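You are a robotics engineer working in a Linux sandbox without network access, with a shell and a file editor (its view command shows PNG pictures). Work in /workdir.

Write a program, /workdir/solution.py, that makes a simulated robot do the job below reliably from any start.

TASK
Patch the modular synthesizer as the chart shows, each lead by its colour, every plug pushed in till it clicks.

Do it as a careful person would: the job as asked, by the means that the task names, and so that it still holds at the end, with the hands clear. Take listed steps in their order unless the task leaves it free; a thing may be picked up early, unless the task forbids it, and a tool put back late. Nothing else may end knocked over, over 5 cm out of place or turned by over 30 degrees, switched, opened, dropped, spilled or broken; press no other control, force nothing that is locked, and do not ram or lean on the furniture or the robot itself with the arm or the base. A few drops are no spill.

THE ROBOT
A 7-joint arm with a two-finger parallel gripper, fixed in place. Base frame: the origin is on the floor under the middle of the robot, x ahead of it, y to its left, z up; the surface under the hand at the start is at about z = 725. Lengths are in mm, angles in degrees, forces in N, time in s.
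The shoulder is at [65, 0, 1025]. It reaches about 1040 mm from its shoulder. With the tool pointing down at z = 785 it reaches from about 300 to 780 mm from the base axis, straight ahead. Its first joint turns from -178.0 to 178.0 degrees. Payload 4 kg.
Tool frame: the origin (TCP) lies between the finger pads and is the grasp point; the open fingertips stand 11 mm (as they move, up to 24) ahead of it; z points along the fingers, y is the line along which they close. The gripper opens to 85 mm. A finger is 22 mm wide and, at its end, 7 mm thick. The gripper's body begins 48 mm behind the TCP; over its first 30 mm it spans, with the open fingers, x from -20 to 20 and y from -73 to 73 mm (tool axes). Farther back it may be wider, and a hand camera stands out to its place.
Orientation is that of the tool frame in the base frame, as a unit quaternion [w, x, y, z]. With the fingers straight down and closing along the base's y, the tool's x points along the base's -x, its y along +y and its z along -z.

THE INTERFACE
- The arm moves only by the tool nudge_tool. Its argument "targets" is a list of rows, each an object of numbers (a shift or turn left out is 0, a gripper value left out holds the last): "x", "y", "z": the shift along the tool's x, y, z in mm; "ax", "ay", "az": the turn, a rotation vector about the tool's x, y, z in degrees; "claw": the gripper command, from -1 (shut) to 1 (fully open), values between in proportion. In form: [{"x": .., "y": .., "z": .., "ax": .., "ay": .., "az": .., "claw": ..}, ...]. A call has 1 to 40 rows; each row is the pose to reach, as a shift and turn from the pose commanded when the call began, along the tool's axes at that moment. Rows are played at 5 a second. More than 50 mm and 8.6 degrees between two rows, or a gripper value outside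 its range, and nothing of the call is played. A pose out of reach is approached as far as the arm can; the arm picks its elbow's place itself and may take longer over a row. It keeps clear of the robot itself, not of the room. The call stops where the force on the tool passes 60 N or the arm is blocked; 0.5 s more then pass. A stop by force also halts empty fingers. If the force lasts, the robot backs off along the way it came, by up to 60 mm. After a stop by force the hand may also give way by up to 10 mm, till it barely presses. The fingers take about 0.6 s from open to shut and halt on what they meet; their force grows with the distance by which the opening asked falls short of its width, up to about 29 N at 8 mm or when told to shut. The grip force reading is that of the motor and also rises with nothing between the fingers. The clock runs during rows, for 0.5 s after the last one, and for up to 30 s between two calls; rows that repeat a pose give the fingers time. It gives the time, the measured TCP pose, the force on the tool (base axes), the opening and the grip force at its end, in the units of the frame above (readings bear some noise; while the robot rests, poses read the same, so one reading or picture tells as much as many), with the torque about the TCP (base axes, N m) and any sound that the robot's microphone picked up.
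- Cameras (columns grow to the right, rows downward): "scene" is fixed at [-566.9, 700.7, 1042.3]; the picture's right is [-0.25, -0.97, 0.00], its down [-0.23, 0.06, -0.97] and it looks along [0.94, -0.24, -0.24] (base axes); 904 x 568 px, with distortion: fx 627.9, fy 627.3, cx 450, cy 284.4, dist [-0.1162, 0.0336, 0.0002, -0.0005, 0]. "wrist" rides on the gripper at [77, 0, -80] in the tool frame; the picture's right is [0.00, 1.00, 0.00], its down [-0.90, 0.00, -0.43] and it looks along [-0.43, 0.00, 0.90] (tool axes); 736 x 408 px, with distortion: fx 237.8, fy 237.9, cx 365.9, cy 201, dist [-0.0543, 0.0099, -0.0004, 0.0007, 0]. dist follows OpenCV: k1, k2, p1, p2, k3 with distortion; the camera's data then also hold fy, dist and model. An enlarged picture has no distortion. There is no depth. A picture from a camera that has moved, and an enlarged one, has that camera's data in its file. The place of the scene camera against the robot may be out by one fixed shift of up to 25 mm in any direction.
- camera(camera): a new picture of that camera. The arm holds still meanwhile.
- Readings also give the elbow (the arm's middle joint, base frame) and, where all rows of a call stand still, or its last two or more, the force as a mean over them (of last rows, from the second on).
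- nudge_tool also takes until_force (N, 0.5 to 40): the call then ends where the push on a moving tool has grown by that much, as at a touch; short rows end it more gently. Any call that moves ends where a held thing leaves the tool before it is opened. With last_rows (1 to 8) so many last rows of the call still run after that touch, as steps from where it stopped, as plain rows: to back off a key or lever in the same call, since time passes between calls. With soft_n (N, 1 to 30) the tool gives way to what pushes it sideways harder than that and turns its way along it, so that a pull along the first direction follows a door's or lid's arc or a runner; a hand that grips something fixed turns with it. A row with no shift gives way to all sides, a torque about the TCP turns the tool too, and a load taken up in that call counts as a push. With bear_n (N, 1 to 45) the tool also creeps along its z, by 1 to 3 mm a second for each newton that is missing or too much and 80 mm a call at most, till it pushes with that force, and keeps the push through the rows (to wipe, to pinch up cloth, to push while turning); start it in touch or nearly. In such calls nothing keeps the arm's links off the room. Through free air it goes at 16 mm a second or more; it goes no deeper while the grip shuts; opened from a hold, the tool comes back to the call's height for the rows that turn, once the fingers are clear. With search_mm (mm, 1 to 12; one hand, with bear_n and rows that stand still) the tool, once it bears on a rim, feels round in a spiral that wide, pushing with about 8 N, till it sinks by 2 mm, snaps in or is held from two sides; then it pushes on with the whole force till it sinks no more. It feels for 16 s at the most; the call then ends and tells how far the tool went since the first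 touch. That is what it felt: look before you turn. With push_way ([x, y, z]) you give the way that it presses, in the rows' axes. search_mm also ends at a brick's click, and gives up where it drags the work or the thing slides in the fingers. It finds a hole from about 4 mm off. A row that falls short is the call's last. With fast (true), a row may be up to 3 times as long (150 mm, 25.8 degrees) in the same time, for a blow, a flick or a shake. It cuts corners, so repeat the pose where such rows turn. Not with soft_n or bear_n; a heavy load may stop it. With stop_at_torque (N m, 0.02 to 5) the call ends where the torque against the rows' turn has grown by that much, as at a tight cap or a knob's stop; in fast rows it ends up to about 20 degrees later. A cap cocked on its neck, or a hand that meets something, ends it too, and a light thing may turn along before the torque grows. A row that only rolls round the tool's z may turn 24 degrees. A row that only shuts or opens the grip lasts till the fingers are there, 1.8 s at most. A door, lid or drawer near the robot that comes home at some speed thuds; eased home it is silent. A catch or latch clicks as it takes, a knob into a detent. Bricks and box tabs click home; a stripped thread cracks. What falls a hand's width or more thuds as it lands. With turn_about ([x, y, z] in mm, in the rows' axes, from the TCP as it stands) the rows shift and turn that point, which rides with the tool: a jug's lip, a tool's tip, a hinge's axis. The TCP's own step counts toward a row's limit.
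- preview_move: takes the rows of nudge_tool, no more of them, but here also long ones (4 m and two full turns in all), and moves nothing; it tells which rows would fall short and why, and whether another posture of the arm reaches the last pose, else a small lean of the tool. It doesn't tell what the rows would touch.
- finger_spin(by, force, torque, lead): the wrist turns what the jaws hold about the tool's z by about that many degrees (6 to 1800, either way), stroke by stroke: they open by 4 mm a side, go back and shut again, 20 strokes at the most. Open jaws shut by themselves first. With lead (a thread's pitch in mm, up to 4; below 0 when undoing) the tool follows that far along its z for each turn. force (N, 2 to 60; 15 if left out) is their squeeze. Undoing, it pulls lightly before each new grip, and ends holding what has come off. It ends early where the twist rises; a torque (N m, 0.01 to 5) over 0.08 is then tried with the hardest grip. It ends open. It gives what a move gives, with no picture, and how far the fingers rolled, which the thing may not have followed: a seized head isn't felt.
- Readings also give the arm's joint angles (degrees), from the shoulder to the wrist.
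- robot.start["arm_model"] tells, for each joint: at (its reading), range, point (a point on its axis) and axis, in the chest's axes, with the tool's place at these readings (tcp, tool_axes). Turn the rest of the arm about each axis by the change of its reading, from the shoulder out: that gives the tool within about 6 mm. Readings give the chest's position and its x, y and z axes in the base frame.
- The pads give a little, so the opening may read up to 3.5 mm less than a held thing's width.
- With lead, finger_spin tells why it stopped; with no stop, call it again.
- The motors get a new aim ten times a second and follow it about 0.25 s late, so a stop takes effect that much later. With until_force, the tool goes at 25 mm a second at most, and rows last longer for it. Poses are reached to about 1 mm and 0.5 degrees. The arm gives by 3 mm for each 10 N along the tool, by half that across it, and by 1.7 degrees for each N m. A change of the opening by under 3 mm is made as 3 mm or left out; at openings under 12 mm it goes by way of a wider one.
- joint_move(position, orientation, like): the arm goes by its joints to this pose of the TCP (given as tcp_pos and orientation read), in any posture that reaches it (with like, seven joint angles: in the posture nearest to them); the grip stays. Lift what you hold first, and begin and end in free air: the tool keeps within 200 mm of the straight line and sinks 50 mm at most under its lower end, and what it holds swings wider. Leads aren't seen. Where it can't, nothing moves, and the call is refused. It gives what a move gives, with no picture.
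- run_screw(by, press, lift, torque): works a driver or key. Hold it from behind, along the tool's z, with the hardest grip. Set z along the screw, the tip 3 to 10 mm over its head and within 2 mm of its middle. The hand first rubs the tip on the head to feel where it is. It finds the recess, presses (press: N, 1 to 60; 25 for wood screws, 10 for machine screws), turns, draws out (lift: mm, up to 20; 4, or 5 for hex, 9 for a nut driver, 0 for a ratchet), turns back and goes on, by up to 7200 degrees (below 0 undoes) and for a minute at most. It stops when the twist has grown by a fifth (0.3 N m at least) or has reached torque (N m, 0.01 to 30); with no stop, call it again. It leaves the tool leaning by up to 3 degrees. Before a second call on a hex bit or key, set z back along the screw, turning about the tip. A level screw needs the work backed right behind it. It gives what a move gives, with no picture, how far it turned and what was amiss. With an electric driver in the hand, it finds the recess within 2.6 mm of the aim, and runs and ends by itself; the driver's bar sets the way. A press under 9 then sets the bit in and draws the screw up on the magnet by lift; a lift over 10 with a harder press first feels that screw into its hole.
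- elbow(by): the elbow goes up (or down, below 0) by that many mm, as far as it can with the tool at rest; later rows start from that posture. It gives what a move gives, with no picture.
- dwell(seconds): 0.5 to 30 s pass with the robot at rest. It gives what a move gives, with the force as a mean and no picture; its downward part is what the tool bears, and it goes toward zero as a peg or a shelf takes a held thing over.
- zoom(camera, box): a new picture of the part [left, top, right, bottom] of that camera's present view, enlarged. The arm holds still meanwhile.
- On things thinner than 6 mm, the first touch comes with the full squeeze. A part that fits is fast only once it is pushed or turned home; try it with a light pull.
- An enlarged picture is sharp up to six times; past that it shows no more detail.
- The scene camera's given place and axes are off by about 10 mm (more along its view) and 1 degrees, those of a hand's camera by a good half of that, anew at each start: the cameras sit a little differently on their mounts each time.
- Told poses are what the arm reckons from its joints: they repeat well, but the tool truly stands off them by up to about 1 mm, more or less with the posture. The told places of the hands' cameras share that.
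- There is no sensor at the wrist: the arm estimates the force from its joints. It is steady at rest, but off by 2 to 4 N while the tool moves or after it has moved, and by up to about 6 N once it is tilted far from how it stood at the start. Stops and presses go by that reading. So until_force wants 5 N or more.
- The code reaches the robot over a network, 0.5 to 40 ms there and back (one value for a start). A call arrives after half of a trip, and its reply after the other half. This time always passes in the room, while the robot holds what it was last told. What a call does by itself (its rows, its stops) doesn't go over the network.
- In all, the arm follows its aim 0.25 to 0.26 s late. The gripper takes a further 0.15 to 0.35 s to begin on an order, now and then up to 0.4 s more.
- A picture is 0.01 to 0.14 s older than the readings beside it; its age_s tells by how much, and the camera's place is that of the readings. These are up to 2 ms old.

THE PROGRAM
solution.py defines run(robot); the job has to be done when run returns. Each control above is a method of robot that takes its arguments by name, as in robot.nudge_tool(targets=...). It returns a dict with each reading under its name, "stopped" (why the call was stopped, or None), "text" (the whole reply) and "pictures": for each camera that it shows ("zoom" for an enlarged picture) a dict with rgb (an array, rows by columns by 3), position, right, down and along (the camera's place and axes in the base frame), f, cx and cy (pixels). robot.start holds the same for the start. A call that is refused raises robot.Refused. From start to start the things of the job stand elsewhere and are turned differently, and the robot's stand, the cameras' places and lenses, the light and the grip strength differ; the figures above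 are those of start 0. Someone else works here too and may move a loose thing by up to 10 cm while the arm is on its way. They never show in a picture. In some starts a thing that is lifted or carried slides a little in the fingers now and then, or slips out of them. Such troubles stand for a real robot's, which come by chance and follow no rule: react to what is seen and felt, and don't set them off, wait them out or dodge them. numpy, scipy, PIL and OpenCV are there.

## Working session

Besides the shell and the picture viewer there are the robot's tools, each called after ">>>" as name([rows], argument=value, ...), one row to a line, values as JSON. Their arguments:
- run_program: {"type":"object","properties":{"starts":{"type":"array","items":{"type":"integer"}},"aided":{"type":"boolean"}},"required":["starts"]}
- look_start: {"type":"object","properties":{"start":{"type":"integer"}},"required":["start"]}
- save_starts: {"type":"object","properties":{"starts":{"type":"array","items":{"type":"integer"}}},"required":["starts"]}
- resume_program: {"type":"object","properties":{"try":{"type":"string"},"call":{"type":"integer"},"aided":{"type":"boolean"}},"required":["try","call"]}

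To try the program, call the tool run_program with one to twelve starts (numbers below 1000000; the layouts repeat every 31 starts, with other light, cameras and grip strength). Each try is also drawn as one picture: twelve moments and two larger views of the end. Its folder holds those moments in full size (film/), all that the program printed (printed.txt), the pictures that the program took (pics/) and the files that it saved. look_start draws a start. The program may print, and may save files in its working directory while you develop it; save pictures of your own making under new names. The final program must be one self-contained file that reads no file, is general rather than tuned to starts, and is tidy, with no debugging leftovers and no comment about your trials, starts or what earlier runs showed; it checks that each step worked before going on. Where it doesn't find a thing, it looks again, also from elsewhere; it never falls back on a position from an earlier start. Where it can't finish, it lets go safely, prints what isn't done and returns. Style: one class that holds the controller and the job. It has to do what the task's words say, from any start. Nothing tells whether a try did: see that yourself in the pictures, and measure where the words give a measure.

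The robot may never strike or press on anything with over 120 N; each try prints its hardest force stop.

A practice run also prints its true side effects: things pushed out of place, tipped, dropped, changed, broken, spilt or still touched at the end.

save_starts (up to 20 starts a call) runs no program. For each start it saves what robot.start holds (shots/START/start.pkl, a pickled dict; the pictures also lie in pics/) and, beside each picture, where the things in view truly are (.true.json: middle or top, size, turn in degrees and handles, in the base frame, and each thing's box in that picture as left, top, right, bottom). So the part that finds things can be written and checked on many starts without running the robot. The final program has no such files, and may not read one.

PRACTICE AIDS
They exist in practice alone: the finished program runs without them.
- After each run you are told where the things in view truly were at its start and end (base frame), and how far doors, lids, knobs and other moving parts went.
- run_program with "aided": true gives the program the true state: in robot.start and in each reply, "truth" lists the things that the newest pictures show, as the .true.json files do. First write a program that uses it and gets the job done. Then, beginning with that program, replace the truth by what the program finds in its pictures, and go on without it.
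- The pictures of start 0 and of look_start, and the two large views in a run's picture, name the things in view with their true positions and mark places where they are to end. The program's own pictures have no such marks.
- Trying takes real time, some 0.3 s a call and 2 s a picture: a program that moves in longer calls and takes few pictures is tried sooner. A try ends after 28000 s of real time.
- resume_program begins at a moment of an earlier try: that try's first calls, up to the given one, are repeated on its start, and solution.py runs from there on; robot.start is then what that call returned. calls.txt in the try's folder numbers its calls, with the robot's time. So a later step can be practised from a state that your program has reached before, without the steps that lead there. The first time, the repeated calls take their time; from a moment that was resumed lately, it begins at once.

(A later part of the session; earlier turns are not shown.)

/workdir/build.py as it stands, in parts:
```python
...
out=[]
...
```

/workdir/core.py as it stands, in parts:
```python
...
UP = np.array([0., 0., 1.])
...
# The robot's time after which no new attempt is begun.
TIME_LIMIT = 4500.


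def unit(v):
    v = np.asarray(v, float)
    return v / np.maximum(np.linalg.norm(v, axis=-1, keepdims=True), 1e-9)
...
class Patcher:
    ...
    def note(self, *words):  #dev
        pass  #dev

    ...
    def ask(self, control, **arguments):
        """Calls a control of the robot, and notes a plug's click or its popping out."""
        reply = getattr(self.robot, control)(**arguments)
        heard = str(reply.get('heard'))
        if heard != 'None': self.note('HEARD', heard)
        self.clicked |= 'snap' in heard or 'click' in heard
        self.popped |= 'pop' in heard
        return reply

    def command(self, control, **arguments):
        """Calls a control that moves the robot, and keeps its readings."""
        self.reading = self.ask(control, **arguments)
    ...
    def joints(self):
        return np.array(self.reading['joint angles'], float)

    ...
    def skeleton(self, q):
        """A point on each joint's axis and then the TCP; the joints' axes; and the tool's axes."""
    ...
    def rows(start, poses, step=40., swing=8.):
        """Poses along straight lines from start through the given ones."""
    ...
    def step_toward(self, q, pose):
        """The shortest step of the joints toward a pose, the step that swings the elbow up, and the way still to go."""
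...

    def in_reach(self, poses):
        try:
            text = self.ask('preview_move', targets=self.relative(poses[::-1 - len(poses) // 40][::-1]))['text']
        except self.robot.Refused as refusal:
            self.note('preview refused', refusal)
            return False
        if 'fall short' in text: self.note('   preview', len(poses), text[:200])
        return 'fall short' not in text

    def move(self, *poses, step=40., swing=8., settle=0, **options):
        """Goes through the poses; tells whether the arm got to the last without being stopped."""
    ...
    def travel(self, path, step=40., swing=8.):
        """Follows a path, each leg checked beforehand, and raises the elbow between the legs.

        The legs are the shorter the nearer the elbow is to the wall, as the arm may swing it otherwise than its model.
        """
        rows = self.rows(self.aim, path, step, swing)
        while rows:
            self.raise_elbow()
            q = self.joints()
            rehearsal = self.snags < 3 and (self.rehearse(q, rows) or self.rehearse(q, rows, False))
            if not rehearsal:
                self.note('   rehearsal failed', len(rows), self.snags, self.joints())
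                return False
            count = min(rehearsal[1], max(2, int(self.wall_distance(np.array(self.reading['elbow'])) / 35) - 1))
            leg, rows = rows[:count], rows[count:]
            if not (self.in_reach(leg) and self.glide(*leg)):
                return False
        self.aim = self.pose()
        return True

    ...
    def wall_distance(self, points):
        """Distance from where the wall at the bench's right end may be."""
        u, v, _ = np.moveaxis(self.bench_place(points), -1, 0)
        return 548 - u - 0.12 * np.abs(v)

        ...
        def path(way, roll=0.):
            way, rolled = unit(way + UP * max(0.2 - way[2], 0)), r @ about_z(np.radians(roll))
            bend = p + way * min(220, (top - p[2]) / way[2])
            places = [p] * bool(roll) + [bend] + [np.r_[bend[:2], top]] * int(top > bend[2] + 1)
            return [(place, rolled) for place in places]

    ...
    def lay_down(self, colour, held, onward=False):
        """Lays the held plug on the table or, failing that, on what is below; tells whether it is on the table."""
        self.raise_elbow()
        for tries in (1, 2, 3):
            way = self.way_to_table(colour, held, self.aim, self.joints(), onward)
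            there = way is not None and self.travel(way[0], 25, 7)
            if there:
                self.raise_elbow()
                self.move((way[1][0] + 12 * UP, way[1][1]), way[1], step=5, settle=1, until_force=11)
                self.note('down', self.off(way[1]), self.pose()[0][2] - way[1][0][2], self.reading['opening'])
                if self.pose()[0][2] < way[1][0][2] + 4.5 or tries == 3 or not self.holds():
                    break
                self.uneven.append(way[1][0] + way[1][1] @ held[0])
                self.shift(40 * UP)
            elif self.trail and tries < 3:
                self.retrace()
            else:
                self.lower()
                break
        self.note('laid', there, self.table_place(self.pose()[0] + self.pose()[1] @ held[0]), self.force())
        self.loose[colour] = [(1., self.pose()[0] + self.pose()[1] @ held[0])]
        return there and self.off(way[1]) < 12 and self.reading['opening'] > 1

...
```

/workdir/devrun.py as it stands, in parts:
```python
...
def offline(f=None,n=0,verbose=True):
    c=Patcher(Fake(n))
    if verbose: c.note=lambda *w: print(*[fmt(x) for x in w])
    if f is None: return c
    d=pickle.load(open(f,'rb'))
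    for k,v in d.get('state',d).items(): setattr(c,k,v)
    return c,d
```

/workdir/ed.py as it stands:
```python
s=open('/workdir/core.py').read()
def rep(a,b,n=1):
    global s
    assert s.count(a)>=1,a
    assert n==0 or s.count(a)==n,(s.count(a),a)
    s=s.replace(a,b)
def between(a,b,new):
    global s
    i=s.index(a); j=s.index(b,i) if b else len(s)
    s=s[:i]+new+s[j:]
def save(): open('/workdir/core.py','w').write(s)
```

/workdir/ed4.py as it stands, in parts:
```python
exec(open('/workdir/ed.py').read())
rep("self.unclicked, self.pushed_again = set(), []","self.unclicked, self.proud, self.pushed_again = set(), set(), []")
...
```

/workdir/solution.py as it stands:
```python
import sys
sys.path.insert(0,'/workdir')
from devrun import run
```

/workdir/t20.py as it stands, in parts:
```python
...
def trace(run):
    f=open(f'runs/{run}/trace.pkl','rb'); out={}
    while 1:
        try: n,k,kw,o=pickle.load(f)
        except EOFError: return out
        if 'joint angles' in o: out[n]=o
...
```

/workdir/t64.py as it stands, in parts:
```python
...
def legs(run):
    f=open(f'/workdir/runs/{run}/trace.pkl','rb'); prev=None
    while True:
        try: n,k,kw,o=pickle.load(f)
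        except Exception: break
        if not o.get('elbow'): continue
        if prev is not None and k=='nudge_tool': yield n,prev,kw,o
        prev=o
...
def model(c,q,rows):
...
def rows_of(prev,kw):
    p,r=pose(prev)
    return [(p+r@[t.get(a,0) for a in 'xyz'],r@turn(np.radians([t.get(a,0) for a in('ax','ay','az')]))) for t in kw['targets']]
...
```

View /workdir/v/a.jpg

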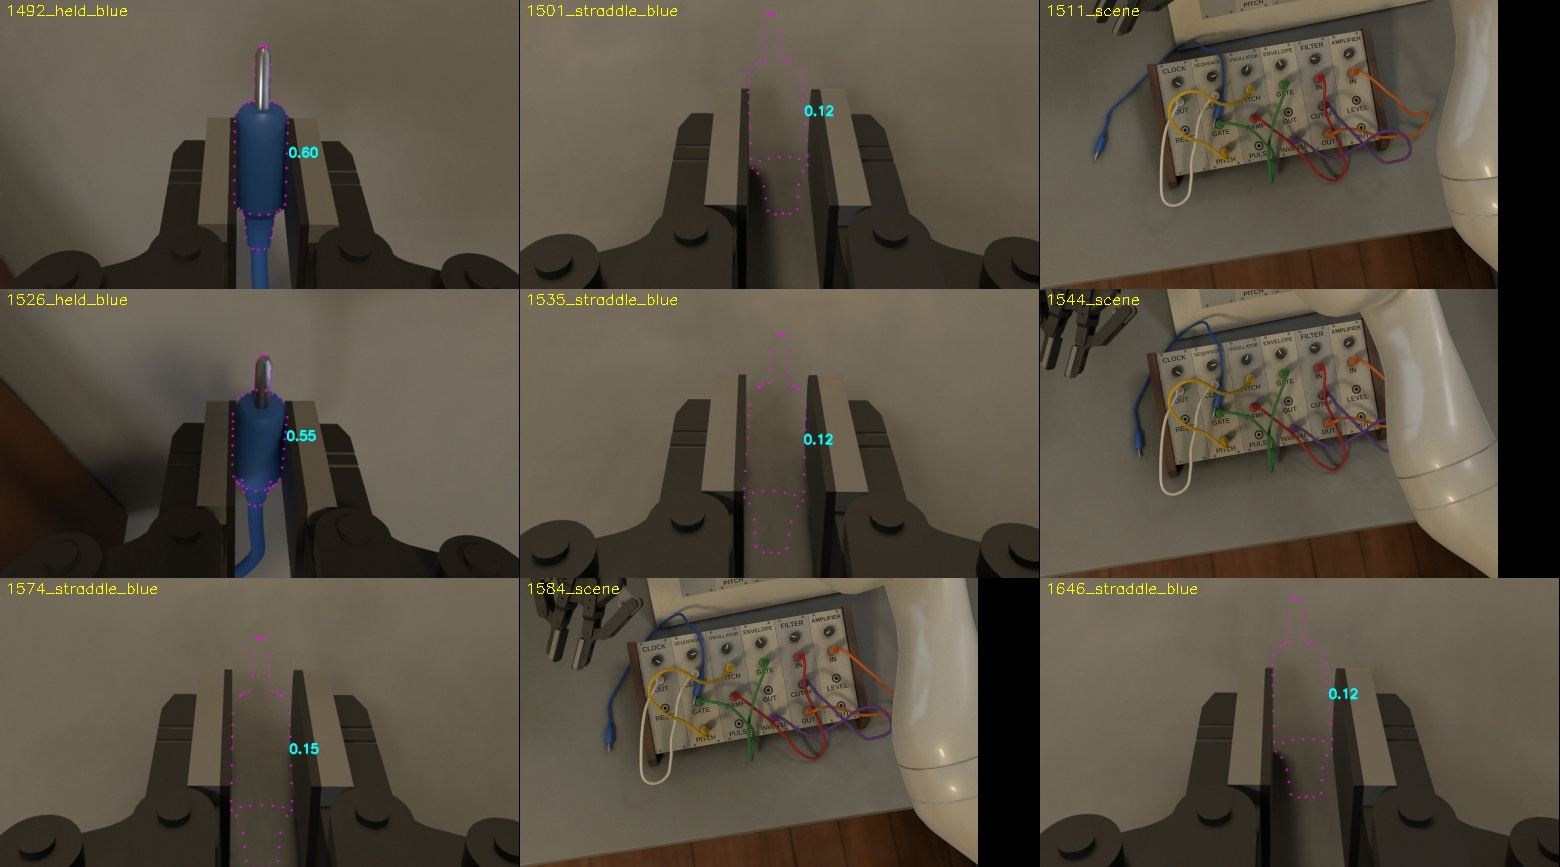

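```bash
cd /workdir; ls runs/026_start70; head -c 1200 runs/026_start70/calls.txt; echo; grep -il "block\|stopped" runs/026_*/calls.txt | head; cat > ed5.py <<'P'
exec(open('/workdir/ed.py').read())
rep('''    def in_reach(self, poses):
        try:
''','''    def spares_wall(self, poses):
        """Whether the elbow, from where it now is, keeps off the wall on the way through the poses."""
        q = self.joints()
        least = min(self.wall_distance(self.skeleton(q)[0][3]) - 8, 50)
        for pose in self.rows(self.aim, poses, 12, 4):
            q = q + self.step_toward(q, pose)[0]
            if self.wall_distance(self.skeleton(q)[0][3]) < least:
                return False
        return True

    def in_reach(self, poses):
        if not self.spares_wall(poses):
            self.note('WALL', len(poses), self.joints())
            return False
        try:
''')
rep('''        The legs are the shorter the nearer the elbow is to the wall, as the arm may swing it otherwise than its model.
''','''        The legs are the shorter the nearer the elbow is to the wall and the straighter the wrist is, as the arm may
        then swing it otherwise than its model.
''')
rep('''            count = min(rehearsal[1], max(2, int(self.wall_distance(np.array(self.reading['elbow'])) / 35) - 1))
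''','''            leeway = self.wall_distance(np.array(self.reading['elbow'])) * np.clip(abs(q[5]) / 60, 0.4, 1)
            count = min(rehearsal[1], max(1, round(leeway / 35) - 1))
''')
rep('''                self.move((way[1][0] + 12 * UP, way[1][1]), way[1], step=5, settle=1, until_force=11)
''','''                descent = [(way[1][0] + height * UP, way[1][1]) for height in (12, 9, 6.5, 4, 2, 0)]
                self.move(*descent, step=5, settle=1, until_force=11)
''')
save()
P
cp core.py core_v11.py; python ed5.py; cat > t66.py <<'P'
from t64 import *
import os,time
for run in sorted(os.listdir('runs')):
    if run[:3] not in('024','027') or not os.path.exists(f'runs/{run}/trace.pkl'): continue
    S=sorted(glob.glob(f'runs/{run}/d/state*.pkl'),key=lambda s:int(s.split('state')[1][:-4]))
    c,d=offline(S[0],int(run.split('start')[1])%31); out=[]; t=time.time(); k=0
    for n,prev,kw,o in legs(run):
        c.reading=prev; c.aim=pose(prev); k+=1
        if not c.spares_wall(rows_of(prev,kw)): out.append((n,int(c.wall_distance(np.array(prev['elbow']))),int(c.wall_distance(np.array(o['elbow'])))))
    print(run,out,'%.1f ms'%((time.time()-t)/k*1000))
P
python t66.py
```

```text
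calls.txt
film
film.png
pics
printed.txt
solution.py
1 1.5 s nudge_tool
2 1.6 s camera
3 4.9 s preview_move
4 7.8 s nudge_tool
5 7.8 s preview_move
6 8.8 s nudge_tool
7 8.8 s camera
8 10.8 s preview_move
9 12.7 s nudge_tool
10 12.8 s zoom
11 13.0 s preview_move
12 14.5 s nudge_tool
13 14.5 s zoom
14 14.8 s preview_move
15 17.3 s nudge_tool
16 17.4 s zoom
17 17.7 s preview_move
18 19.2 s nudge_tool
19 19.3 s preview_move
20 20.8 s nudge_tool
21 20.8 s zoom
22 21.2 s preview_move
23 23.7 s nudge_tool
24 23.7 s zoom
25 24.2 s preview_move
26 27.1 s nudge_tool
27 27.2 s preview_move
28 30.1 s nudge_tool
29 30.2 s preview_move
30 33.3 s nudge_tool
31 33.3 s preview_move
32 36.2 s nudge_tool
33 36.3 s zoom
34 36.7 s preview_move
35 38.2 s nudge_tool
36 38.2 s zoom
37 38.7 s preview_move
38 41.0 s nudge_tool
39 41.0 s preview_move
40 43.0 s nudge_tool
41 43.0 s zoom
42 43.6 s preview_move
43 45.1 s nudge_tool
44 45.2 s preview_move
45 46.9 s nudge_tool
46 46.9 s zoom
47 47.1 s preview_move
48 48.3 s nudge_tool
49 48.3 s zoom
50 48.5 s preview_move
51 50.0 s nudge_tool
52 50.1 s preview_move
53 51.6 s nudge_tool
54 51.6 s preview_move
55 53.1 s nudge_tool
56 53.2 s zoom
57 53.4 s preview_move
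58 54.9 s nudge_tool
59 55.0 s preview_move
60 56
024_start57 [] 11.5 ms
024_start58 [] 7.6 ms
024_start59 [] 9.8 ms
024_start60 [] 8.9 ms
024_start61 [] 9.1 ms
024_start62 [] 8.2 ms
024_start63 [] 8.4 ms
024_start64 [] 8.8 ms
024_start65 [] 10.0 ms
024_start66 [] 7.4 ms
024_start67 [] 8.6 ms
024_start68 [] 10.0 ms
027_start70 [(711, 40, 8), (724, 92, 4)] 7.8 ms
027_start72 [] 10.9 ms
027_start75 [] 8.5 ms
027_start76 [] 9.4 ms
027_start78 [] 10.4 ms
027_start79 [] 8.8 ms
```

```bash
cd /workdir; cat > ed6.py <<'P'
exec(open('/workdir/ed.py').read())
rep('''TIME_LIMIT = 4500.
''','''TIME_LIMIT = 4500.
# Words in the robot's replies that tell of a mishap.
MISHAPS = {'thud': 'something fell', 'pop': 'a plug came out of its jack', 'left the tool': 'the fingers lost a lead',
           'blocked': 'the arm was blocked', 'passed its limit': 'the hand was stopped by force'}
''')
rep('''        """Calls a control of the robot, and notes a plug's click or its popping out."""
''','''        """Calls a control of the robot, notes a plug's click or its popping out, and tells of any mishap."""
''')
rep('''        self.popped |= 'pop' in heard
''','''        self.popped |= 'pop' in heard
        for words, mishap in MISHAPS.items():
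            if words in f'{heard} {reply.get("stopped")}':
                print(f'At {self.reading["t"]:.0f} s {mishap}.')
''')
save()
P
python ed6.py; rm -f mode.txt; cp core.py core_v12.py; python build.py /workdir/final_v12.py; cp final_v12.py solution.py; python -c "import solution"; grep -n "probe\|#dev\|self.note\|open(" solution.py; grep -h "HEARD" runs/0[12]*/log.txt | awk '{$1="";print}' | sort | uniq -c; diff final_v10.py final_v12.py | grep -c '^[<>]'
```

```text
UNDEFINED in swings {'product'}
UNDEFINED in aligned {'product'}
UNDEFINED in judge_seat {'product'}
UNDEFINED in run {'error'}
undefined attrs set() unused set()
lines 2237 long 0
      9  HEARD pop
    847  HEARD snap
     18  HEARD thud
      1  HEARD thud, thud, thud
110
```

>>> run_program(starts=[81,82,83,84,85,86,87,88,89,90,92,101])

```text
start 81: the program ran to its end; ended at 1615 s after 1030 calls; force stops 0; side effects: none; picture: runs/028_start81/film.png
truly, at the start (base frame, mm): patch lead middle [601.0, -128.0, 728.0]; patch plug middle [526.0, -213.0, 731.0], turned 77.0 degrees; patch plug middle [558.0, -233.0, 731.0], turned 134.0 degrees; patch lead middle [743.0, -259.0, 728.0]; patch plug middle [652.0, -326.0, 731.0], turned -25.0 degrees; patch plug middle [680.0, -353.0, 731.0], turned 8.0 degrees; patch lead middle [127.0, -618.0, 729.0]; patch plug middle [227.0, -560.0, 731.0], turned -67.0 degrees; patch plug middle [238.0, -602.0, 731.0], turned -71.0 degrees; patch lead middle [566.0, -48.0, 728.0]; patch plug middle [482.0, -124.0, 731.0], turned 117.0 degrees; patch plug middle [512.0, -148.0, 731.0], turned 128.0 degrees; patch lead middle [248.0, -704.0, 728.0]; patch lead middle [688.0, -208.0, 728.0]; patch plug middle [601.0, -281.0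, 731.0], turned -19.0 degrees; patch plug middle [631.0, -306.0, 731.0], turned -19.0 degrees
truly, at the end (base frame, mm): patch lead middle [456.0, -318.0, 806.0]; patch plug middle [497.0, -378.0, 804.0], turned -158.0 degrees; patch plug middle [528.0, -339.0, 804.0], turned -48.0 degrees; patch lead middle [381.0, -384.0, 824.0]; patch plug middle [466.0, -417.0, 804.0], turned -22.0 degrees; patch plug middle [438.0, -331.0, 777.0], turned 109.0 degrees; patch lead middle [398.0, -384.0, 794.0]; patch plug middle [467.0, -355.0, 790.0], turned -127.0 degrees; patch plug middle [435.0, -456.0, 804.0], turned 133.0 degrees; patch lead middle [468.0, -452.0, 822.0]; patch plug middle [437.0, -394.0, 790.0], turned 82.0 degrees; patch plug middle [404.0, -496.0, 804.0], turned -54.0 degrees; patch lead middle [299.0, -428.0, 824.0]; patch plug middle [375.0, -472.0, 790.0], turned 169.0 degrees; patch plug middle [376.0, -410.0, 777.0], turned -156.0 degrees; patch lead middle [315.0, -423.0, 808.0]
All 14 plugs are in.

start 82: the program ran to its end; ended at 1920 s after 1294 calls; force stops 0; side effects: none; picture: runs/028_start82/film.png
truly, at the start (base frame, mm): patch lead middle [87.0, 694.0, 728.0]; patch plug middle [143.0, 595.0, 731.0], turned 147.0 degrees; patch plug middle [173.0, 619.0, 731.0], turned -156.0 degrees; patch lead middle [146.0, 801.0, 731.0]; patch plug middle [254.0, 762.0, 731.0], turned 63.0 degrees; patch plug middle [260.0, 821.0, 731.0], turned 80.0 degrees; patch lead middle [561.0, 249.0, 728.0]; patch plug middle [464.0, 308.0, 731.0], turned -163.0 degrees; patch plug middle [489.0, 336.0, 731.0], turned -155.0 degrees; patch lead middle [83.0, 554.0, 728.0]; patch plug middle [178.0, 492.0, 731.0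], turned -138.0 degrees; patch plug middle [193.0, 526.0, 731.0], turned -127.0 degrees; patch lead middle [657.0, 320.0, 728.0]; patch plug middle [547.0, 346.0, 731.0], turned 99.0 degrees; patch plug middle [562.0, 381.0, 731.0], turned 91.0 degrees; patch lead middle [164.0, 766.0, 728.0]
truly, at the end (base frame, mm): patch lead middle [321.0, 532.0, 842.0]; patch plug middle [336.0, 586.0, 804.0], turned -68.0 degrees; patch plug middle [302.0, 622.0, 804.0], turned 124.0 degrees; patch lead middle [320.0, 576.0, 865.0]; patch plug middle [371.0, 550.0, 804.0], turned 8.0 degrees; patch plug middle [282.0, 534.0, 777.0], turned -134.0 degrees; patch lead middle [322.0, 479.0, 794.0]; patch plug middle [406.0, 514.0, 804.0], turned -37.0 degrees; patch plug middle [309.0, 560.0, 790.0], turned -38.0 degrees; patch lead middle [343.0, 467.0, 794.0]; patch plug middle [440.0, 478.0, 804.0], turned -85.0 degrees; patch plug middle [344.0, 524.0, 790.0], turned -3.0 degrees; patch lead middle [344.0, 395.0, 804.0]; patch plug middle [413.0, 452.0, 790.0], turned -124.0 degrees; patch plug middle [351.0, 462.0, 777.0], turned -21.0 degrees; patch lead middle [445.0, 492.0, 838.0]
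All 14 plugs are in.

start 83: the program ran to its end; ended at 1717 s after 1111 calls; force stops 0; side effects: none; picture: runs/028_start83/film.png
truly, at the start (base frame, mm): patch lead middle [83.0, 531.0, 728.0]; patch plug middle [131.0, 428.0, 731.0], turned 143.0 degrees; patch plug middle [162.0, 450.0, 731.0], turned -160.0 degrees; patch lead middle [202.0, 666.0, 728.0]; patch plug middle [263.0, 570.0, 731.0], turned 63.0 degrees; patch plug middle [291.0, 596.0, 731.0], turned 109.0 degrees; patch lead middle [598.0, 133.0, 728.0]; patch plug middle [490.0, 166.0, 731.0], turned -147.0 degrees; patch plug middle [507.0, 200.0, 731.0], turned -141.0 degrees; patch lead middle [5.0, 397.0, 726.0]; patch plug middle [103.0, 340.0, 731.0], turned -111.0 degrees; patch plug middle [116.0, 376.0, 731.0], turned -111.0 degrees; patch lead middle [689.0, 197.0, 728.0]; patch plug middle [578.0, 220.0, 731.0], turned 101.0 degrees; patch plug middle [592.0, 255.0, 731.0], turned 93.0 degrees; patch lead middle [135.0, 656.0, 728.0]
truly, at the end (base frame, mm): patch lead middle [277.0, 444.0, 804.0]; patch plug middle [342.0, 454.0, 804.0], turned -30.0 degrees; patch plug middle [306.0, 488.0, 804.0], turned -29.0 degrees; patch lead middle [340.0, 341.0, 805.0]; patch plug middle [379.0, 420.0, 804.0], turned 43.0 degrees; patch plug middle [291.0, 399.0, 777.0], turned 174.0 degrees; patch lead middle [383.0, 455.0, 841.0]; patch plug middle [416.0, 386.0, 804.0], turned 163.0 degrees; patch plug middle [317.0, 426.0, 790.0], turned -11.0 degrees; patch lead middle [378.0, 328.0, 789.0]; patch plug middle [453.0, 352.0, 804.0], turned -7.0 degrees; patch plug middle [354.0, 392.0, 790.0], turned 3.0 degrees; patch lead middle [392.0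, 282.0, 792.0]; patch plug middle [365.0, 331.0, 777.0], turned 126.0 degrees; patch plug middle [427.0, 325.0, 790.0], turned 109.0 degrees; patch lead middle [457.0, 365.0, 845.0]
All 14 plugs are in.

start 84: the program ran to its end; ended at 1531 s after 1001 calls; force stops 0; side effects: none; picture: runs/028_start84/film.png
truly, at the start (base frame, mm): patch lead middle [68.0, 563.0, 730.0]; patch plug middle [132.0, 467.0, 735.0], turned -18.0 degrees; patch plug middle [151.0, 490.0, 731.0], turned -71.0 degrees; patch lead middle [187.0, 658.0, 728.0]; patch plug middle [274.0, 587.0, 731.0], turned 79.0 degrees; patch plug middle [293.0, 620.0, 731.0], turned 112.0 degrees; patch lead middle [582.0, 100.0, 728.0]; patch lead middle [98.0, 494.0, 728.0]; patch plug middle [103.0, 381.0, 731.0], turned 179.0 degrees; patch plug middle [140.0, 390.0, 731.0], turned 178.0 degrees; patch lead middle [712.0, 235.0, 728.0]; patch plug middle [631.0, 315.0, 731.0], turned 79.0 degrees; patch lead middle [102.0, 625.0, 728.0]; patch plug middle [165.0, 531.0, 731.0], turned 65.0 degrees; patch plug middle [192.0, 557.0, 731.0], turned 65.0 degrees; patch lead middle [544.0, 53.0, 729.0]
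truly, at the end (base frame, mm): patch lead middle [307.0, 418.0, 842.0]; patch plug middle [267.0, 459.0, 805.0], turned 54.0 degrees; patch plug middle [304.0, 426.0, 804.0], turned 133.0 degrees; patch lead middle [283.0, 305.0, 817.0]; patch plug middle [342.0, 393.0, 804.0], turned 49.0 degrees; patch plug middle [255.0, 369.0, 777.0], turned 60.0 degrees; patch lead middle [294.0, 317.0, 824.0]; patch plug middle [380.0, 361.0, 804.0], turned -116.0 degrees; patch plug middle [280.0, 398.0, 790.0], turned -165.0 degrees; patch lead middle [384.0, 395.0, 833.0]; patch plug middle [318.0, 365.0, 790.0], turned 126.0 degrees; patch plug middle [418.0, 328.0, 804.0], turned -63.0 degrees; patch lead middle [335.0, 222.0, 826.0]; patch plug middle [331.0, 304.0, 777.0], turned -97.0 degrees; patch plug middle [393.0, 299.0, 790.0], turned -157.0 degrees; patch lead middle [341.0, 246.0, 836.0]
All 14 plugs are in.

start 85: the program ran to its end; ended at 2731 s after 1991 calls; force stops 0; side effects: none; picture: runs/028_start85/film.png
truly, at the start (base frame, mm): patch lead middle [579.0, 443.0, 729.0]; patch plug middle [542.0, 332.0, 731.0], turned 164.0 degrees; patch plug middle [577.0, 334.0, 731.0], turned -144.0 degrees; patch lead middle [796.0, 424.0, 728.0]; patch plug middle [753.0, 319.0, 731.0], turned 6.0 degrees; patch plug middle [790.0, 311.0, 731.0], turned 39.0 degrees; patch lead middle [552.0, -246.0, 729.0]; patch plug middle [549.0, -132.0, 731.0], turned -5.0 degrees; patch plug middle [586.0, -138.0, 731.0], turned 170.0 degrees; patch lead middle [472.0, 434.0, 728.0]; patch plug middle [453.0, 322.0, 731.0], turned 155.0 degrees; patch plug middle [491.0, 322.0, 731.0], turned 166.0 degrees; patch lead middle [677.0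, -215.0, 728.0]; patch plug middle [644.0, -107.0, 731.0], turned 40.0 degrees; patch lead middle [629.0, 439.0, 729.0]; patch plug middle [622.0, 330.0, 731.0], turned 161.0 degrees
truly, at the end (base frame, mm): patch lead middle [571.0, 128.0, 817.0]; patch plug middle [606.0, 183.0, 804.0], turned -82.0 degrees; patch plug middle [534.0, 223.0, 774.0], turned -145.0 degrees; patch lead middle [515.0, 111.0, 803.0]; patch plug middle [606.0, 133.0, 804.0], turned -2.0 degrees; patch plug middle [531.0, 183.0, 777.0], turned 100.0 degrees; patch lead middle [565.0, 96.0, 804.0]; patch plug middle [606.0, 83.0, 804.0], turned 87.0 degrees; patch plug middle [568.0, 183.0, 791.0], turned 0.0 degrees; patch lead middle [608.0, 119.0, 825.0]; patch plug middle [606.0, 33.0, 804.0], turned 175.0 degrees; patch plug middle [568.0, 133.0, 790.0], turned -60.0 degrees; patch lead middle [489.0, 29.0, 778.0]; patch plug middle [569.0, 33.0, 790.0], turned -90.0 degrees; patch plug middle [531.0, 83.0, 778.0], turned 175.0 degrees; patch lead middle [520.0, 54.0, 826.0]
At 1456 s a plug came out of its jack.
All 14 plugs are in.

start 86: the program ran to its end; ended at 2135 s after 1385 calls; force stops 0; side effects: none; picture: runs/028_start86/film.png
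truly, at the start (base frame, mm): patch lead middle [48.0, 562.0, 728.0]; patch plug middle [125.0, 478.0, 731.0], turned 138.0 degrees; patch plug middle [148.0, 508.0, 731.0], turned -143.0 degrees; patch lead middle [200.0, 715.0, 728.0]; patch plug middle [229.0, 606.0, 731.0], turned 43.0 degrees; patch plug middle [263.0, 621.0, 731.0], turned 76.0 degrees; patch lead middle [568.0, 120.0, 728.0]; patch plug middle [460.0, 154.0, 731.0], turned -147.0 degrees; patch plug middle [477.0, 188.0, 731.0], turned -141.0 degrees; patch lead middle [86.0, 471.0, 728.0]; patch plug middle [164.0, 390.0, 731.0], turned -146.0 degrees; patch plug middle [188.0, 419.0, 731.0], turned -140.0 degrees; patch lead middle [685.0, 215.0, 728.0]; patch plug middle [574.0, 239.0, 731.0], turned 100.0 degrees; patch lead middle [146.0, 635.0, 728.0]; patch plug middle [192.0, 531.0, 731.0], turned 55.0 degrees
truly, at the end (base frame, mm): patch lead middle [371.0, 459.0, 830.0]; patch plug middle [338.0, 452.0, 804.0], turned -80.0 degrees; patch plug middle [304.0, 488.0, 804.0], turned 34.0 degrees; patch lead middle [316.0, 339.0, 849.0]; patch plug middle [284.0, 400.0, 777.0], turned 23.0 degrees; patch plug middle [373.0, 416.0, 804.0], turned 37.0 degrees; patch lead middle [366.0, 343.0, 809.0]; patch plug middle [408.0, 380.0, 804.0], turned 19.0 degrees; patch plug middle [311.0, 425.0, 790.0], turned -59.0 degrees; patch lead middle [396.0, 417.0, 825.0]; patch plug middle [442.0, 343.0, 804.0], turned -117.0 degrees; patch plug middle [346.0, 390.0, 790.0], turned -24.0 degrees; patch lead middle [346.0, 264.0, 806.0]; patch plug middle [415.0, 317.0, 790.0], turned -141.0 degrees; patch plug middle [353.0, 327.0, 777.0], turned -14.0 degrees; patch lead middle [368.0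, 262.0, 808.0]
At 1048 s the fingers lost a lead.
All 14 plugs are in.

start 87: the program ran to its end; ended at 1627 s after 1024 calls; force stops 0; side effects: none; picture: runs/028_start87/film.png
truly, at the start (base frame, mm): patch lead middle [142.0, 468.0, 730.0]; patch plug middle [199.0, 371.0, 731.0], turned -145.0 degrees; patch plug middle [228.0, 397.0, 731.0], turned 63.0 degrees; patch lead middle [328.0, 797.0, 728.0]; patch plug middle [324.0, 683.0, 731.0], turned 26.0 degrees; patch plug middle [362.0, 688.0, 731.0], turned 59.0 degrees; patch lead middle [613.0, 170.0, 728.0]; patch plug middle [516.0, 228.0, 731.0], turned -160.0 degrees; patch plug middle [541.0, 257.0, 731.0], turned -154.0 degrees; patch lead middle [91.0, 593.0, 728.0]; patch plug middle [108.0, 481.0, 731.0], turned 171.0 degrees; patch plug middle [144.0, 493.0, 731.0], turned -170.0 degrees; patch lead middle [744.0, 274.0, 728.0]; patch plug middle [633.0, 298.0, 731.0], turned 100.0 degrees; patch plug middle [647.0, 333.0, 731.0], turned 92.0 degrees; patch lead middle [153.0, 687.0, 728.0]
truly, at the end (base frame, mm): patch lead middle [287.0, 518.0, 802.0]; patch plug middle [360.0, 487.0, 804.0], turned -82.0 degrees; patch plug middle [323.0, 520.0, 804.0], turned -41.0 degrees; patch lead middle [352.0, 365.0, 824.0]; patch plug middle [398.0, 454.0, 804.0], turned 37.0 degrees; patch plug middle [311.0, 430.0, 777.0], turned 144.0 degrees; patch lead middle [359.0, 475.0, 833.0]; patch plug middle [336.0, 459.0, 790.0], turned -101.0 degrees; patch plug middle [436.0, 422.0, 804.0], turned -23.0 degrees; patch lead middle [405.0, 351.0, 793.0]; patch plug middle [474.0, 389.0, 804.0], turned 41.0 degrees; patch plug middle [374.0, 426.0, 790.0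], turned -114.0 degrees; patch lead middle [385.0, 299.0, 794.0]; patch plug middle [387.0, 365.0, 777.0], turned -138.0 degrees; patch plug middle [449.0, 361.0, 790.0], turned 84.0 degrees; patch lead middle [395.0, 303.0, 837.0]
All 14 plugs are in.

start 88: the program ran to its end; ended at 2297 s after 1644 calls; force stops 0; side effects: none; picture: runs/028_start88/film.png
truly, at the start (base frame, mm): patch lead middle [350.0, 448.0, 729.0]; patch plug middle [356.0, 339.0, 731.0], turned -114.0 degrees; patch plug middle [392.0, 340.0, 731.0], turned 165.0 degrees; patch lead middle [595.0, 460.0, 728.0]; patch plug middle [606.0, 348.0, 731.0], turned 34.0 degrees; patch plug middle [643.0, 358.0, 731.0], turned 67.0 degrees; patch lead middle [394.0, -215.0, 728.0]; patch plug middle [380.0, -103.0, 731.0], turned 148.0 degrees; patch plug middle [418.0, -104.0, 731.0], turned 154.0 degrees; patch lead middle [300.0, 379.0, 730.0]; patch plug middle [262.0, 268.0, 731.0], turned -12.0 degrees; patch plug middle [301.0, 270.0, 731.0], turned -11.0 degrees; patch lead middle [517.0, -239.0, 728.0]; patch plug middle [466.0, -138.0, 731.0], turned 49.0 degrees; patch plug middle [502.0, -127.0, 731.0], turned 41.0 degrees; patch lead middle [474.0, 472.0, 728.0]
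truly, at the end (base frame, mm): patch lead middle [450.0, 203.0, 819.0]; patch plug middle [510.0, 242.0, 804.0], turned 146.0 degrees; patch plug middle [515.0, 193.0, 804.0], turned 67.0 degrees; patch lead middle [423.0, 118.0, 859.0]; patch plug middle [519.0, 143.0, 804.0], turned 4.0 degrees; patch plug middle [440.0, 186.0, 777.0], turned 153.0 degrees; patch lead middle [473.0, 84.0, 807.0]; patch plug middle [524.0, 93.0, 804.0], turned -147.0 degrees; patch plug middle [477.0, 189.0, 790.0], turned -126.0 degrees; patch lead middle [463.0, 149.0, 813.0]; patch plug middle [529.0, 44.0, 804.0], turned -55.0 degrees; patch plug middle [482.0, 140.0, 791.0], turned -46.0 degrees; patch lead middle [411.0, 38.0, 788.0]; patch plug middle [449.0, 86.0, 777.0], turned 49.0 degrees; patch plug middle [491.0, 40.0, 790.0], turned -68.0 degrees; patch lead middle [406.0, 46.0, 796.0]
All 14 plugs are in.

start 89: the program ran to its end; ended at 1800 s after 1244 calls; force stops 0; side effects: none; picture: runs/028_start89/film.png
truly, at the start (base frame, mm): patch lead middle [45.0, 652.0, 728.0]; patch plug middle [113.0, 560.0, 731.0], turned 149.0 degrees; patch plug middle [139.0, 587.0, 731.0], turned -149.0 degrees; patch lead middle [193.0, 777.0, 728.0]; patch plug middle [279.0, 704.0, 731.0], turned 77.0 degrees; patch plug middle [299.0, 737.0, 731.0], turned 113.0 degrees; patch lead middle [605.0, 167.0, 728.0]; patch plug middle [502.0, 215.0, 731.0], turned -155.0 degrees; patch plug middle [524.0, 246.0, 731.0], turned -148.0 degrees; patch lead middle [10.0, 447.0, 723.0]; patch plug middle [113.0, 400.0, 731.0], turned -102.0 degrees; patch plug middle [121.0, 437.0, 731.0], turned -104.0 degrees; patch lead middle [689.0, 273.0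, 728.0]; patch plug middle [576.0, 284.0, 731.0], turned 107.0 degrees; patch plug middle [586.0, 321.0, 731.0], turned 99.0 degrees; patch lead middle [131.0, 732.0, 728.0]
truly, at the end (base frame, mm): patch lead middle [356.0, 549.0, 825.0]; patch plug middle [303.0, 560.0, 804.0], turned 37.0 degrees; patch plug middle [332.0, 519.0, 804.0], turned 129.0 degrees; patch lead middle [296.0, 409.0, 845.0]; patch plug middle [271.0, 476.0, 777.0], turned 11.0 degrees; patch plug middle [361.0, 479.0, 804.0], turned 29.0 degrees; patch lead middle [309.0, 433.0, 802.0]; patch plug middle [302.0, 497.0, 790.0], turned -170.0 degrees; patch plug middle [390.0, 438.0, 804.0], turned -146.0 degrees; patch lead middle [408.0, 453.0, 833.0]; patch plug middle [420.0, 398.0, 804.0], turned 113.0 degrees; patch plug middle [331.0, 457.0, 791.0], turned -28.0 degrees; patch lead middle [311.0, 334.0, 799.0]; patch plug middle [389.0, 376.0, 790.0], turned -141.0 degrees; patch plug middle [330.0, 394.0, 777.0], turned -27.0 degrees; patch lead middle [421.0, 347.0, 816.0]
At 1580 s the fingers lost a lead.
At 1587 s the fingers lost a lead.
At 1589 s the fingers lost a lead.
All 14 plugs are in.

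start 90: the program ran to its end; ended at 1778 s after 1252 calls; force stops 0; side effects: none; picture: runs/028_start90/film.png
truly, at the start (base frame, mm): patch lead middle [423.0, 388.0, 728.0]; patch plug middle [380.0, 283.0, 731.0], turned 96.0 degrees; patch plug middle [417.0, 275.0, 731.0], turned 153.0 degrees; patch lead middle [612.0, 411.0, 728.0]; patch plug middle [563.0, 309.0, 731.0], turned 2.0 degrees; patch plug middle [599.0, 298.0, 731.0], turned 36.0 degrees; patch lead middle [276.0, -236.0, 728.0]; patch plug middle [285.0, -123.0, 731.0], turned 123.0 degrees; patch plug middle [322.0, -132.0, 731.0], turned 141.0 degrees; patch lead middle [267.0, 302.0, 728.0]; patch plug middle [247.0, 190.0, 731.0], turned 155.0 degrees; patch plug middle [285.0, 190.0, 731.0], turned 166.0 degrees; patch lead middle [479.0, -250.0, 728.0]; patch plug middle [500.0, -139.0, 731.0], turned 12.0 degrees; patch plug middle [536.0, -152.0, 731.0], turned 4.0 degrees; patch lead middle [503.0, 418.0, 728.0]
truly, at the end (base frame, mm): patch lead middle [570.0, 144.0, 830.0]; patch plug middle [528.0, 195.0, 804.0], turned -109.0 degrees; patch plug middle [529.0, 145.0, 804.0], turned 112.0 degrees; patch lead middle [440.0, 73.0, 819.0]; patch plug middle [454.0, 144.0, 777.0], turned -6.0 degrees; patch plug middle [530.0, 95.0, 804.0], turned -8.0 degrees; patch lead middle [548.0, 123.0, 825.0]; patch plug middle [491.0, 145.0, 790.0], turned 172.0 degrees; patch plug middle [531.0, 46.0, 804.0], turned -102.0 degrees; patch lead middle [460.0, 3.0, 807.0]; patch plug middle [532.0, -5.0, 804.0], turned -143.0 degrees; patch plug middle [492.0, 95.0, 791.0], turned -55.0 degrees; patch lead middle [405.0, 24.0, 816.0]; patch plug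 middle [456.0, 44.0, 777.0], turned 72.0 degrees; patch plug middle [494.0, -5.0, 790.0], turned -171.0 degrees; patch lead middle [432.0, -7.0, 795.0]
All 14 plugs are in.

start 92: the program ran to its end; ended at 1531 s after 1025 calls; force stops 0; side effects: none; picture: runs/028_start92/film.png
truly, at the start (base frame, mm): patch lead middle [42.0, 659.0, 728.0]; patch plug middle [116.0, 574.0, 731.0], turned 174.0 degrees; patch plug middle [139.0, 604.0, 731.0], turned -136.0 degrees; patch lead middle [184.0, 765.0, 728.0]; patch plug middle [257.0, 682.0, 731.0], turned 58.0 degrees; patch plug middle [283.0, 707.0, 731.0], turned -155.0 degrees; patch lead middle [524.0, 114.0, 728.0]; patch plug middle [439.0, 190.0, 731.0], turned 148.0 degrees; patch plug middle [469.0, 213.0, 731.0], turned -152.0 degrees; patch lead middle [98.0, 480.0, 728.0]; patch plug middle [175.0, 397.0, 731.0], turned -152.0 degrees; patch plug middle [198.0, 427.0, 731.0], turned -141.0 degrees; patch lead middle [617.0, 204.0, 728.0]; patch plug middle [549.0, 295.0, 731.0], turned 59.0 degrees; patch plug middle [583.0, 312.0, 731.0], turned 51.0 degrees; patch lead middle [116.0, 728.0, 728.0]
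truly, at the end (base frame, mm): patch lead middle [362.0, 548.0, 827.0]; patch plug middle [304.0, 564.0, 804.0], turned -45.0 degrees; patch plug middle [333.0, 524.0, 804.0], turned 118.0 degrees; patch lead middle [294.0, 408.0, 845.0]; patch plug middle [362.0, 483.0, 804.0], turned 37.0 degrees; patch plug middle [272.0, 480.0, 777.0], turned 139.0 degrees; patch lead middle [314.0, 441.0, 809.0]; patch plug middle [303.0, 502.0, 790.0], turned -164.0 degrees; patch plug middle [391.0, 443.0, 804.0], turned -162.0 degrees; patch lead middle [332.0, 395.0, 791.0]; patch plug middle [421.0, 402.0, 804.0], turned -124.0 degrees; patch plug middle [332.0, 461.0, 790.0], turned -14.0 degrees; patch lead middle [330.0, 329.0, 791.0]; patch plug middle [331.0, 399.0, 777.0], turned -30.0 degrees; patch plug middle [390.0, 380.0, 790.0], turned 119.0 degrees; patch lead middle [415.0, 426.0, 837.0]
All 14 plugs are in.

start 101: the program ran to its end; ended at 2035 s after 1394 calls; force stops 0; side effects: none; picture: runs/028_start101/film.png
truly, at the start (base frame, mm): patch lead middle [-1.0, 501.0, 730.0]; patch plug middle [48.0, 400.0, 731.0], turned -167.0 degrees; patch plug middle [79.0, 422.0, 731.0], turned 113.0 degrees; patch lead middle [87.0, 763.0, 728.0]; patch plug middle [147.0, 667.0, 731.0], turned 60.0 degrees; patch plug middle [175.0, 692.0, 731.0], turned 93.0 degrees; patch lead middle [522.0, 170.0, 728.0]; patch plug middle [423.0, 225.0, 731.0], turned -159.0 degrees; patch plug middle [447.0, 255.0, 731.0], turned -153.0 degrees; patch lead middle [-90.0, 565.0, 728.0]; patch plug middle [-10.0, 485.0, 731.0], turned -147.0 degrees; patch plug middle [12.0, 516.0, 731.0], turned -137.0 degrees; patch lead middle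 [619.0, 263.0, 728.0]; patch plug middle [507.0, 284.0, 731.0], turned 102.0 degrees; patch plug middle [520.0, 320.0, 731.0], turned 94.0 degrees; patch lead middle [12.0, 681.0, 728.0]
truly, at the end (base frame, mm): patch lead middle [163.0, 465.0, 810.0]; patch plug middle [234.0, 491.0, 804.0], turned -114.0 degrees; patch plug middle [202.0, 529.0, 804.0], turned 27.0 degrees; patch lead middle [200.0, 373.0, 843.0]; patch plug middle [266.0, 452.0, 804.0], turned 33.0 degrees; patch plug middle [177.0, 443.0, 777.0], turned 119.0 degrees; patch lead middle [221.0, 395.0, 791.0]; patch plug middle [299.0, 414.0, 804.0], turned -140.0 degrees; patch plug middle [205.0, 466.0, 791.0], turned -30.0 degrees; patch lead middle [224.0, 422.0, 815.0]; patch plug middle [238.0, 428.0, 791.0], turned -47.0 degrees; patch plug middle [330.0, 376.0, 804.0], turned 154.0 degrees; patch lead middle [208.0, 355.0, 792.0]; patch plug middle [241.0, 366.0, 777.0], turned -143.0 degrees; patch plug middle [302.0, 352.0, 790.0], turned -9.0 degrees; patch lead middle [284.0, 299.0, 804.0]
All 14 plugs are in.
```

```bash
cd /workdir; cat endviews.py; cat t62.py; cat t63.py; python endviews.py v/a.jpg runs/028_start85; ls runs/028_start85/pics | wc -l; ls runs/028_start85/pics | tail -12
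```

```text
import sys,glob,re,cv2,numpy as np
def last(run,n=4):
    fs=sorted(glob.glob(run+'/pics/*_zoom.png'),key=lambda f:int(re.search(r'/(\d+)_zoom',f).group(1)))
    return fs[-n:]
if __name__=='__main__':
    rows=[]
    for run in sys.argv[2:]:
        fs=last(run); ims=[cv2.imread(fs[k]) for k in (0,2)]
        cv2.putText(ims[0],run[-7:],(5,22),0,.8,(255,0,255),2)
        rows.append(np.hstack([cv2.resize(i,(880,488),interpolation=cv2.INTER_CUBIC) for i in ims]))
    cv2.imwrite(sys.argv[1],np.vstack(rows))
from seats import *
import os
def data(run):
    f='v/seat_%s.pkl'%os.path.basename(run)
    if os.path.exists(f): return pickle.load(open(f,'rb'))
    c,view,Z=setup(run); c.place_panel(view(Z[-5]),1.5); V=[view(f) for f in Z[-4:]]
    d=(c.origin,c.yaw,c.mount_error,V); pickle.dump(d,open(f,'wb')); return d
def sm(c,view,jack,colour,places,gap):
    middles,ways=c.on_panel(JACKS[jack]+places+[0,0,TIP-SEATED]),np.tile(-c.normal(),(len(places),1))
    edges,parts=c.edge_match(view,middles,ways,gap)
    match=edges[:,~np.isin(parts,(METAL,POINT))].mean(1)
    if colour!='white': match=0.45*match+0.55*c.colour_match(view,colour,middles,ways,gap)
    return match
def grid(*a): return np.array(list(product(*a)))
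if __name__=='__main__':
  gap=float(sys.argv[1]); lat=float(sys.argv[2])
  for run in sys.argv[3:]:
    c=Patcher(Fake(0)); c.origin,c.yaw,c.mount_error,V=data(run); c.patch=PATCH
    J=[(j,col) for col,js in PATCH.items() for j in js]
    offs=[]
    for v in V:
        g=grid(np.arange(-2,2.01,.25),np.arange(-2,2.01,.25),[0])
        offs.append(g[sum(sm(c,v,j,col,g,gap) for j,col in J).argmax()])
    D=np.arange(-1.5,6.6,.25); t=np.linspace(-lat,lat,3); g=grid(t,t,D); out=[]
    for j,col in J:
        b=np.mean([np.maximum(sm(c,v,j,col,g+o,gap),0) for v,o in zip(V,offs)],0).reshape(9,-1).max(0)
        out.append('%s%4.1f'%(col[0],D[b.argmax()])+('*' if D[b.argmax()]>.8 else ' '))
    print(run[-2:],' '.join(out),'|',' '.join('%.1f'%norm(o) for o in offs),flush=True)
from t62 import *
import t50
def judge(c,views,tag):
    R=[]; c.note=lambda *w: R.append(w); c.proud=set(); views=[c.aligned(v) for v in views]
    for col,js in c.patch.items():
        for j in js: c.judge_seat(j,col,views,False)
    pres=[w[3] for w in R if w[7]]; ab=[w[3] for w in R if not w[7]]
    print(tag,len(pres),'present',np.round(sorted(pres)[:2],2),'absent',np.round(sorted(ab)[-2:],2),[(w[1],w[2][0],round(w[4],1),round(w[5],3))+(('SHORT',) if w[6] else ()) for w in R if w[7] and w[4]>.7],sorted(c.proud),flush=True)
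if sys.argv[1]=='new':
  for run in sorted(glob.glob('runs/026*')):
    c=Patcher(Fake(0)); c.origin,c.yaw,c.mount_error,V=data(run); c.patch=PATCH; c.plugged={j:col for col,js in PATCH.items() for j in js}
    judge(c,V,run[5:])
else:
  for run in sorted(glob.glob('runs/02[2-4]*')):
    fs=sorted(glob.glob(run+'/d/*inspect.pkl'))
    for i in range(0,len(fs)-3,4):
        L=[t50.load(f) for f in fs[i:i+4]]; judge(L[-1][0],[d['view'] for _,d in L],run[5:]+' '+fs[i][-16:-12])
562
873_wrist.json
873_wrist.png
874_zoom.json
874_zoom.png
877_zoom.json
877_zoom.png
891_zoom.json
891_zoom.png
894_zoom.json
894_zoom.png
897_zoom.json
897_zoom.png
```

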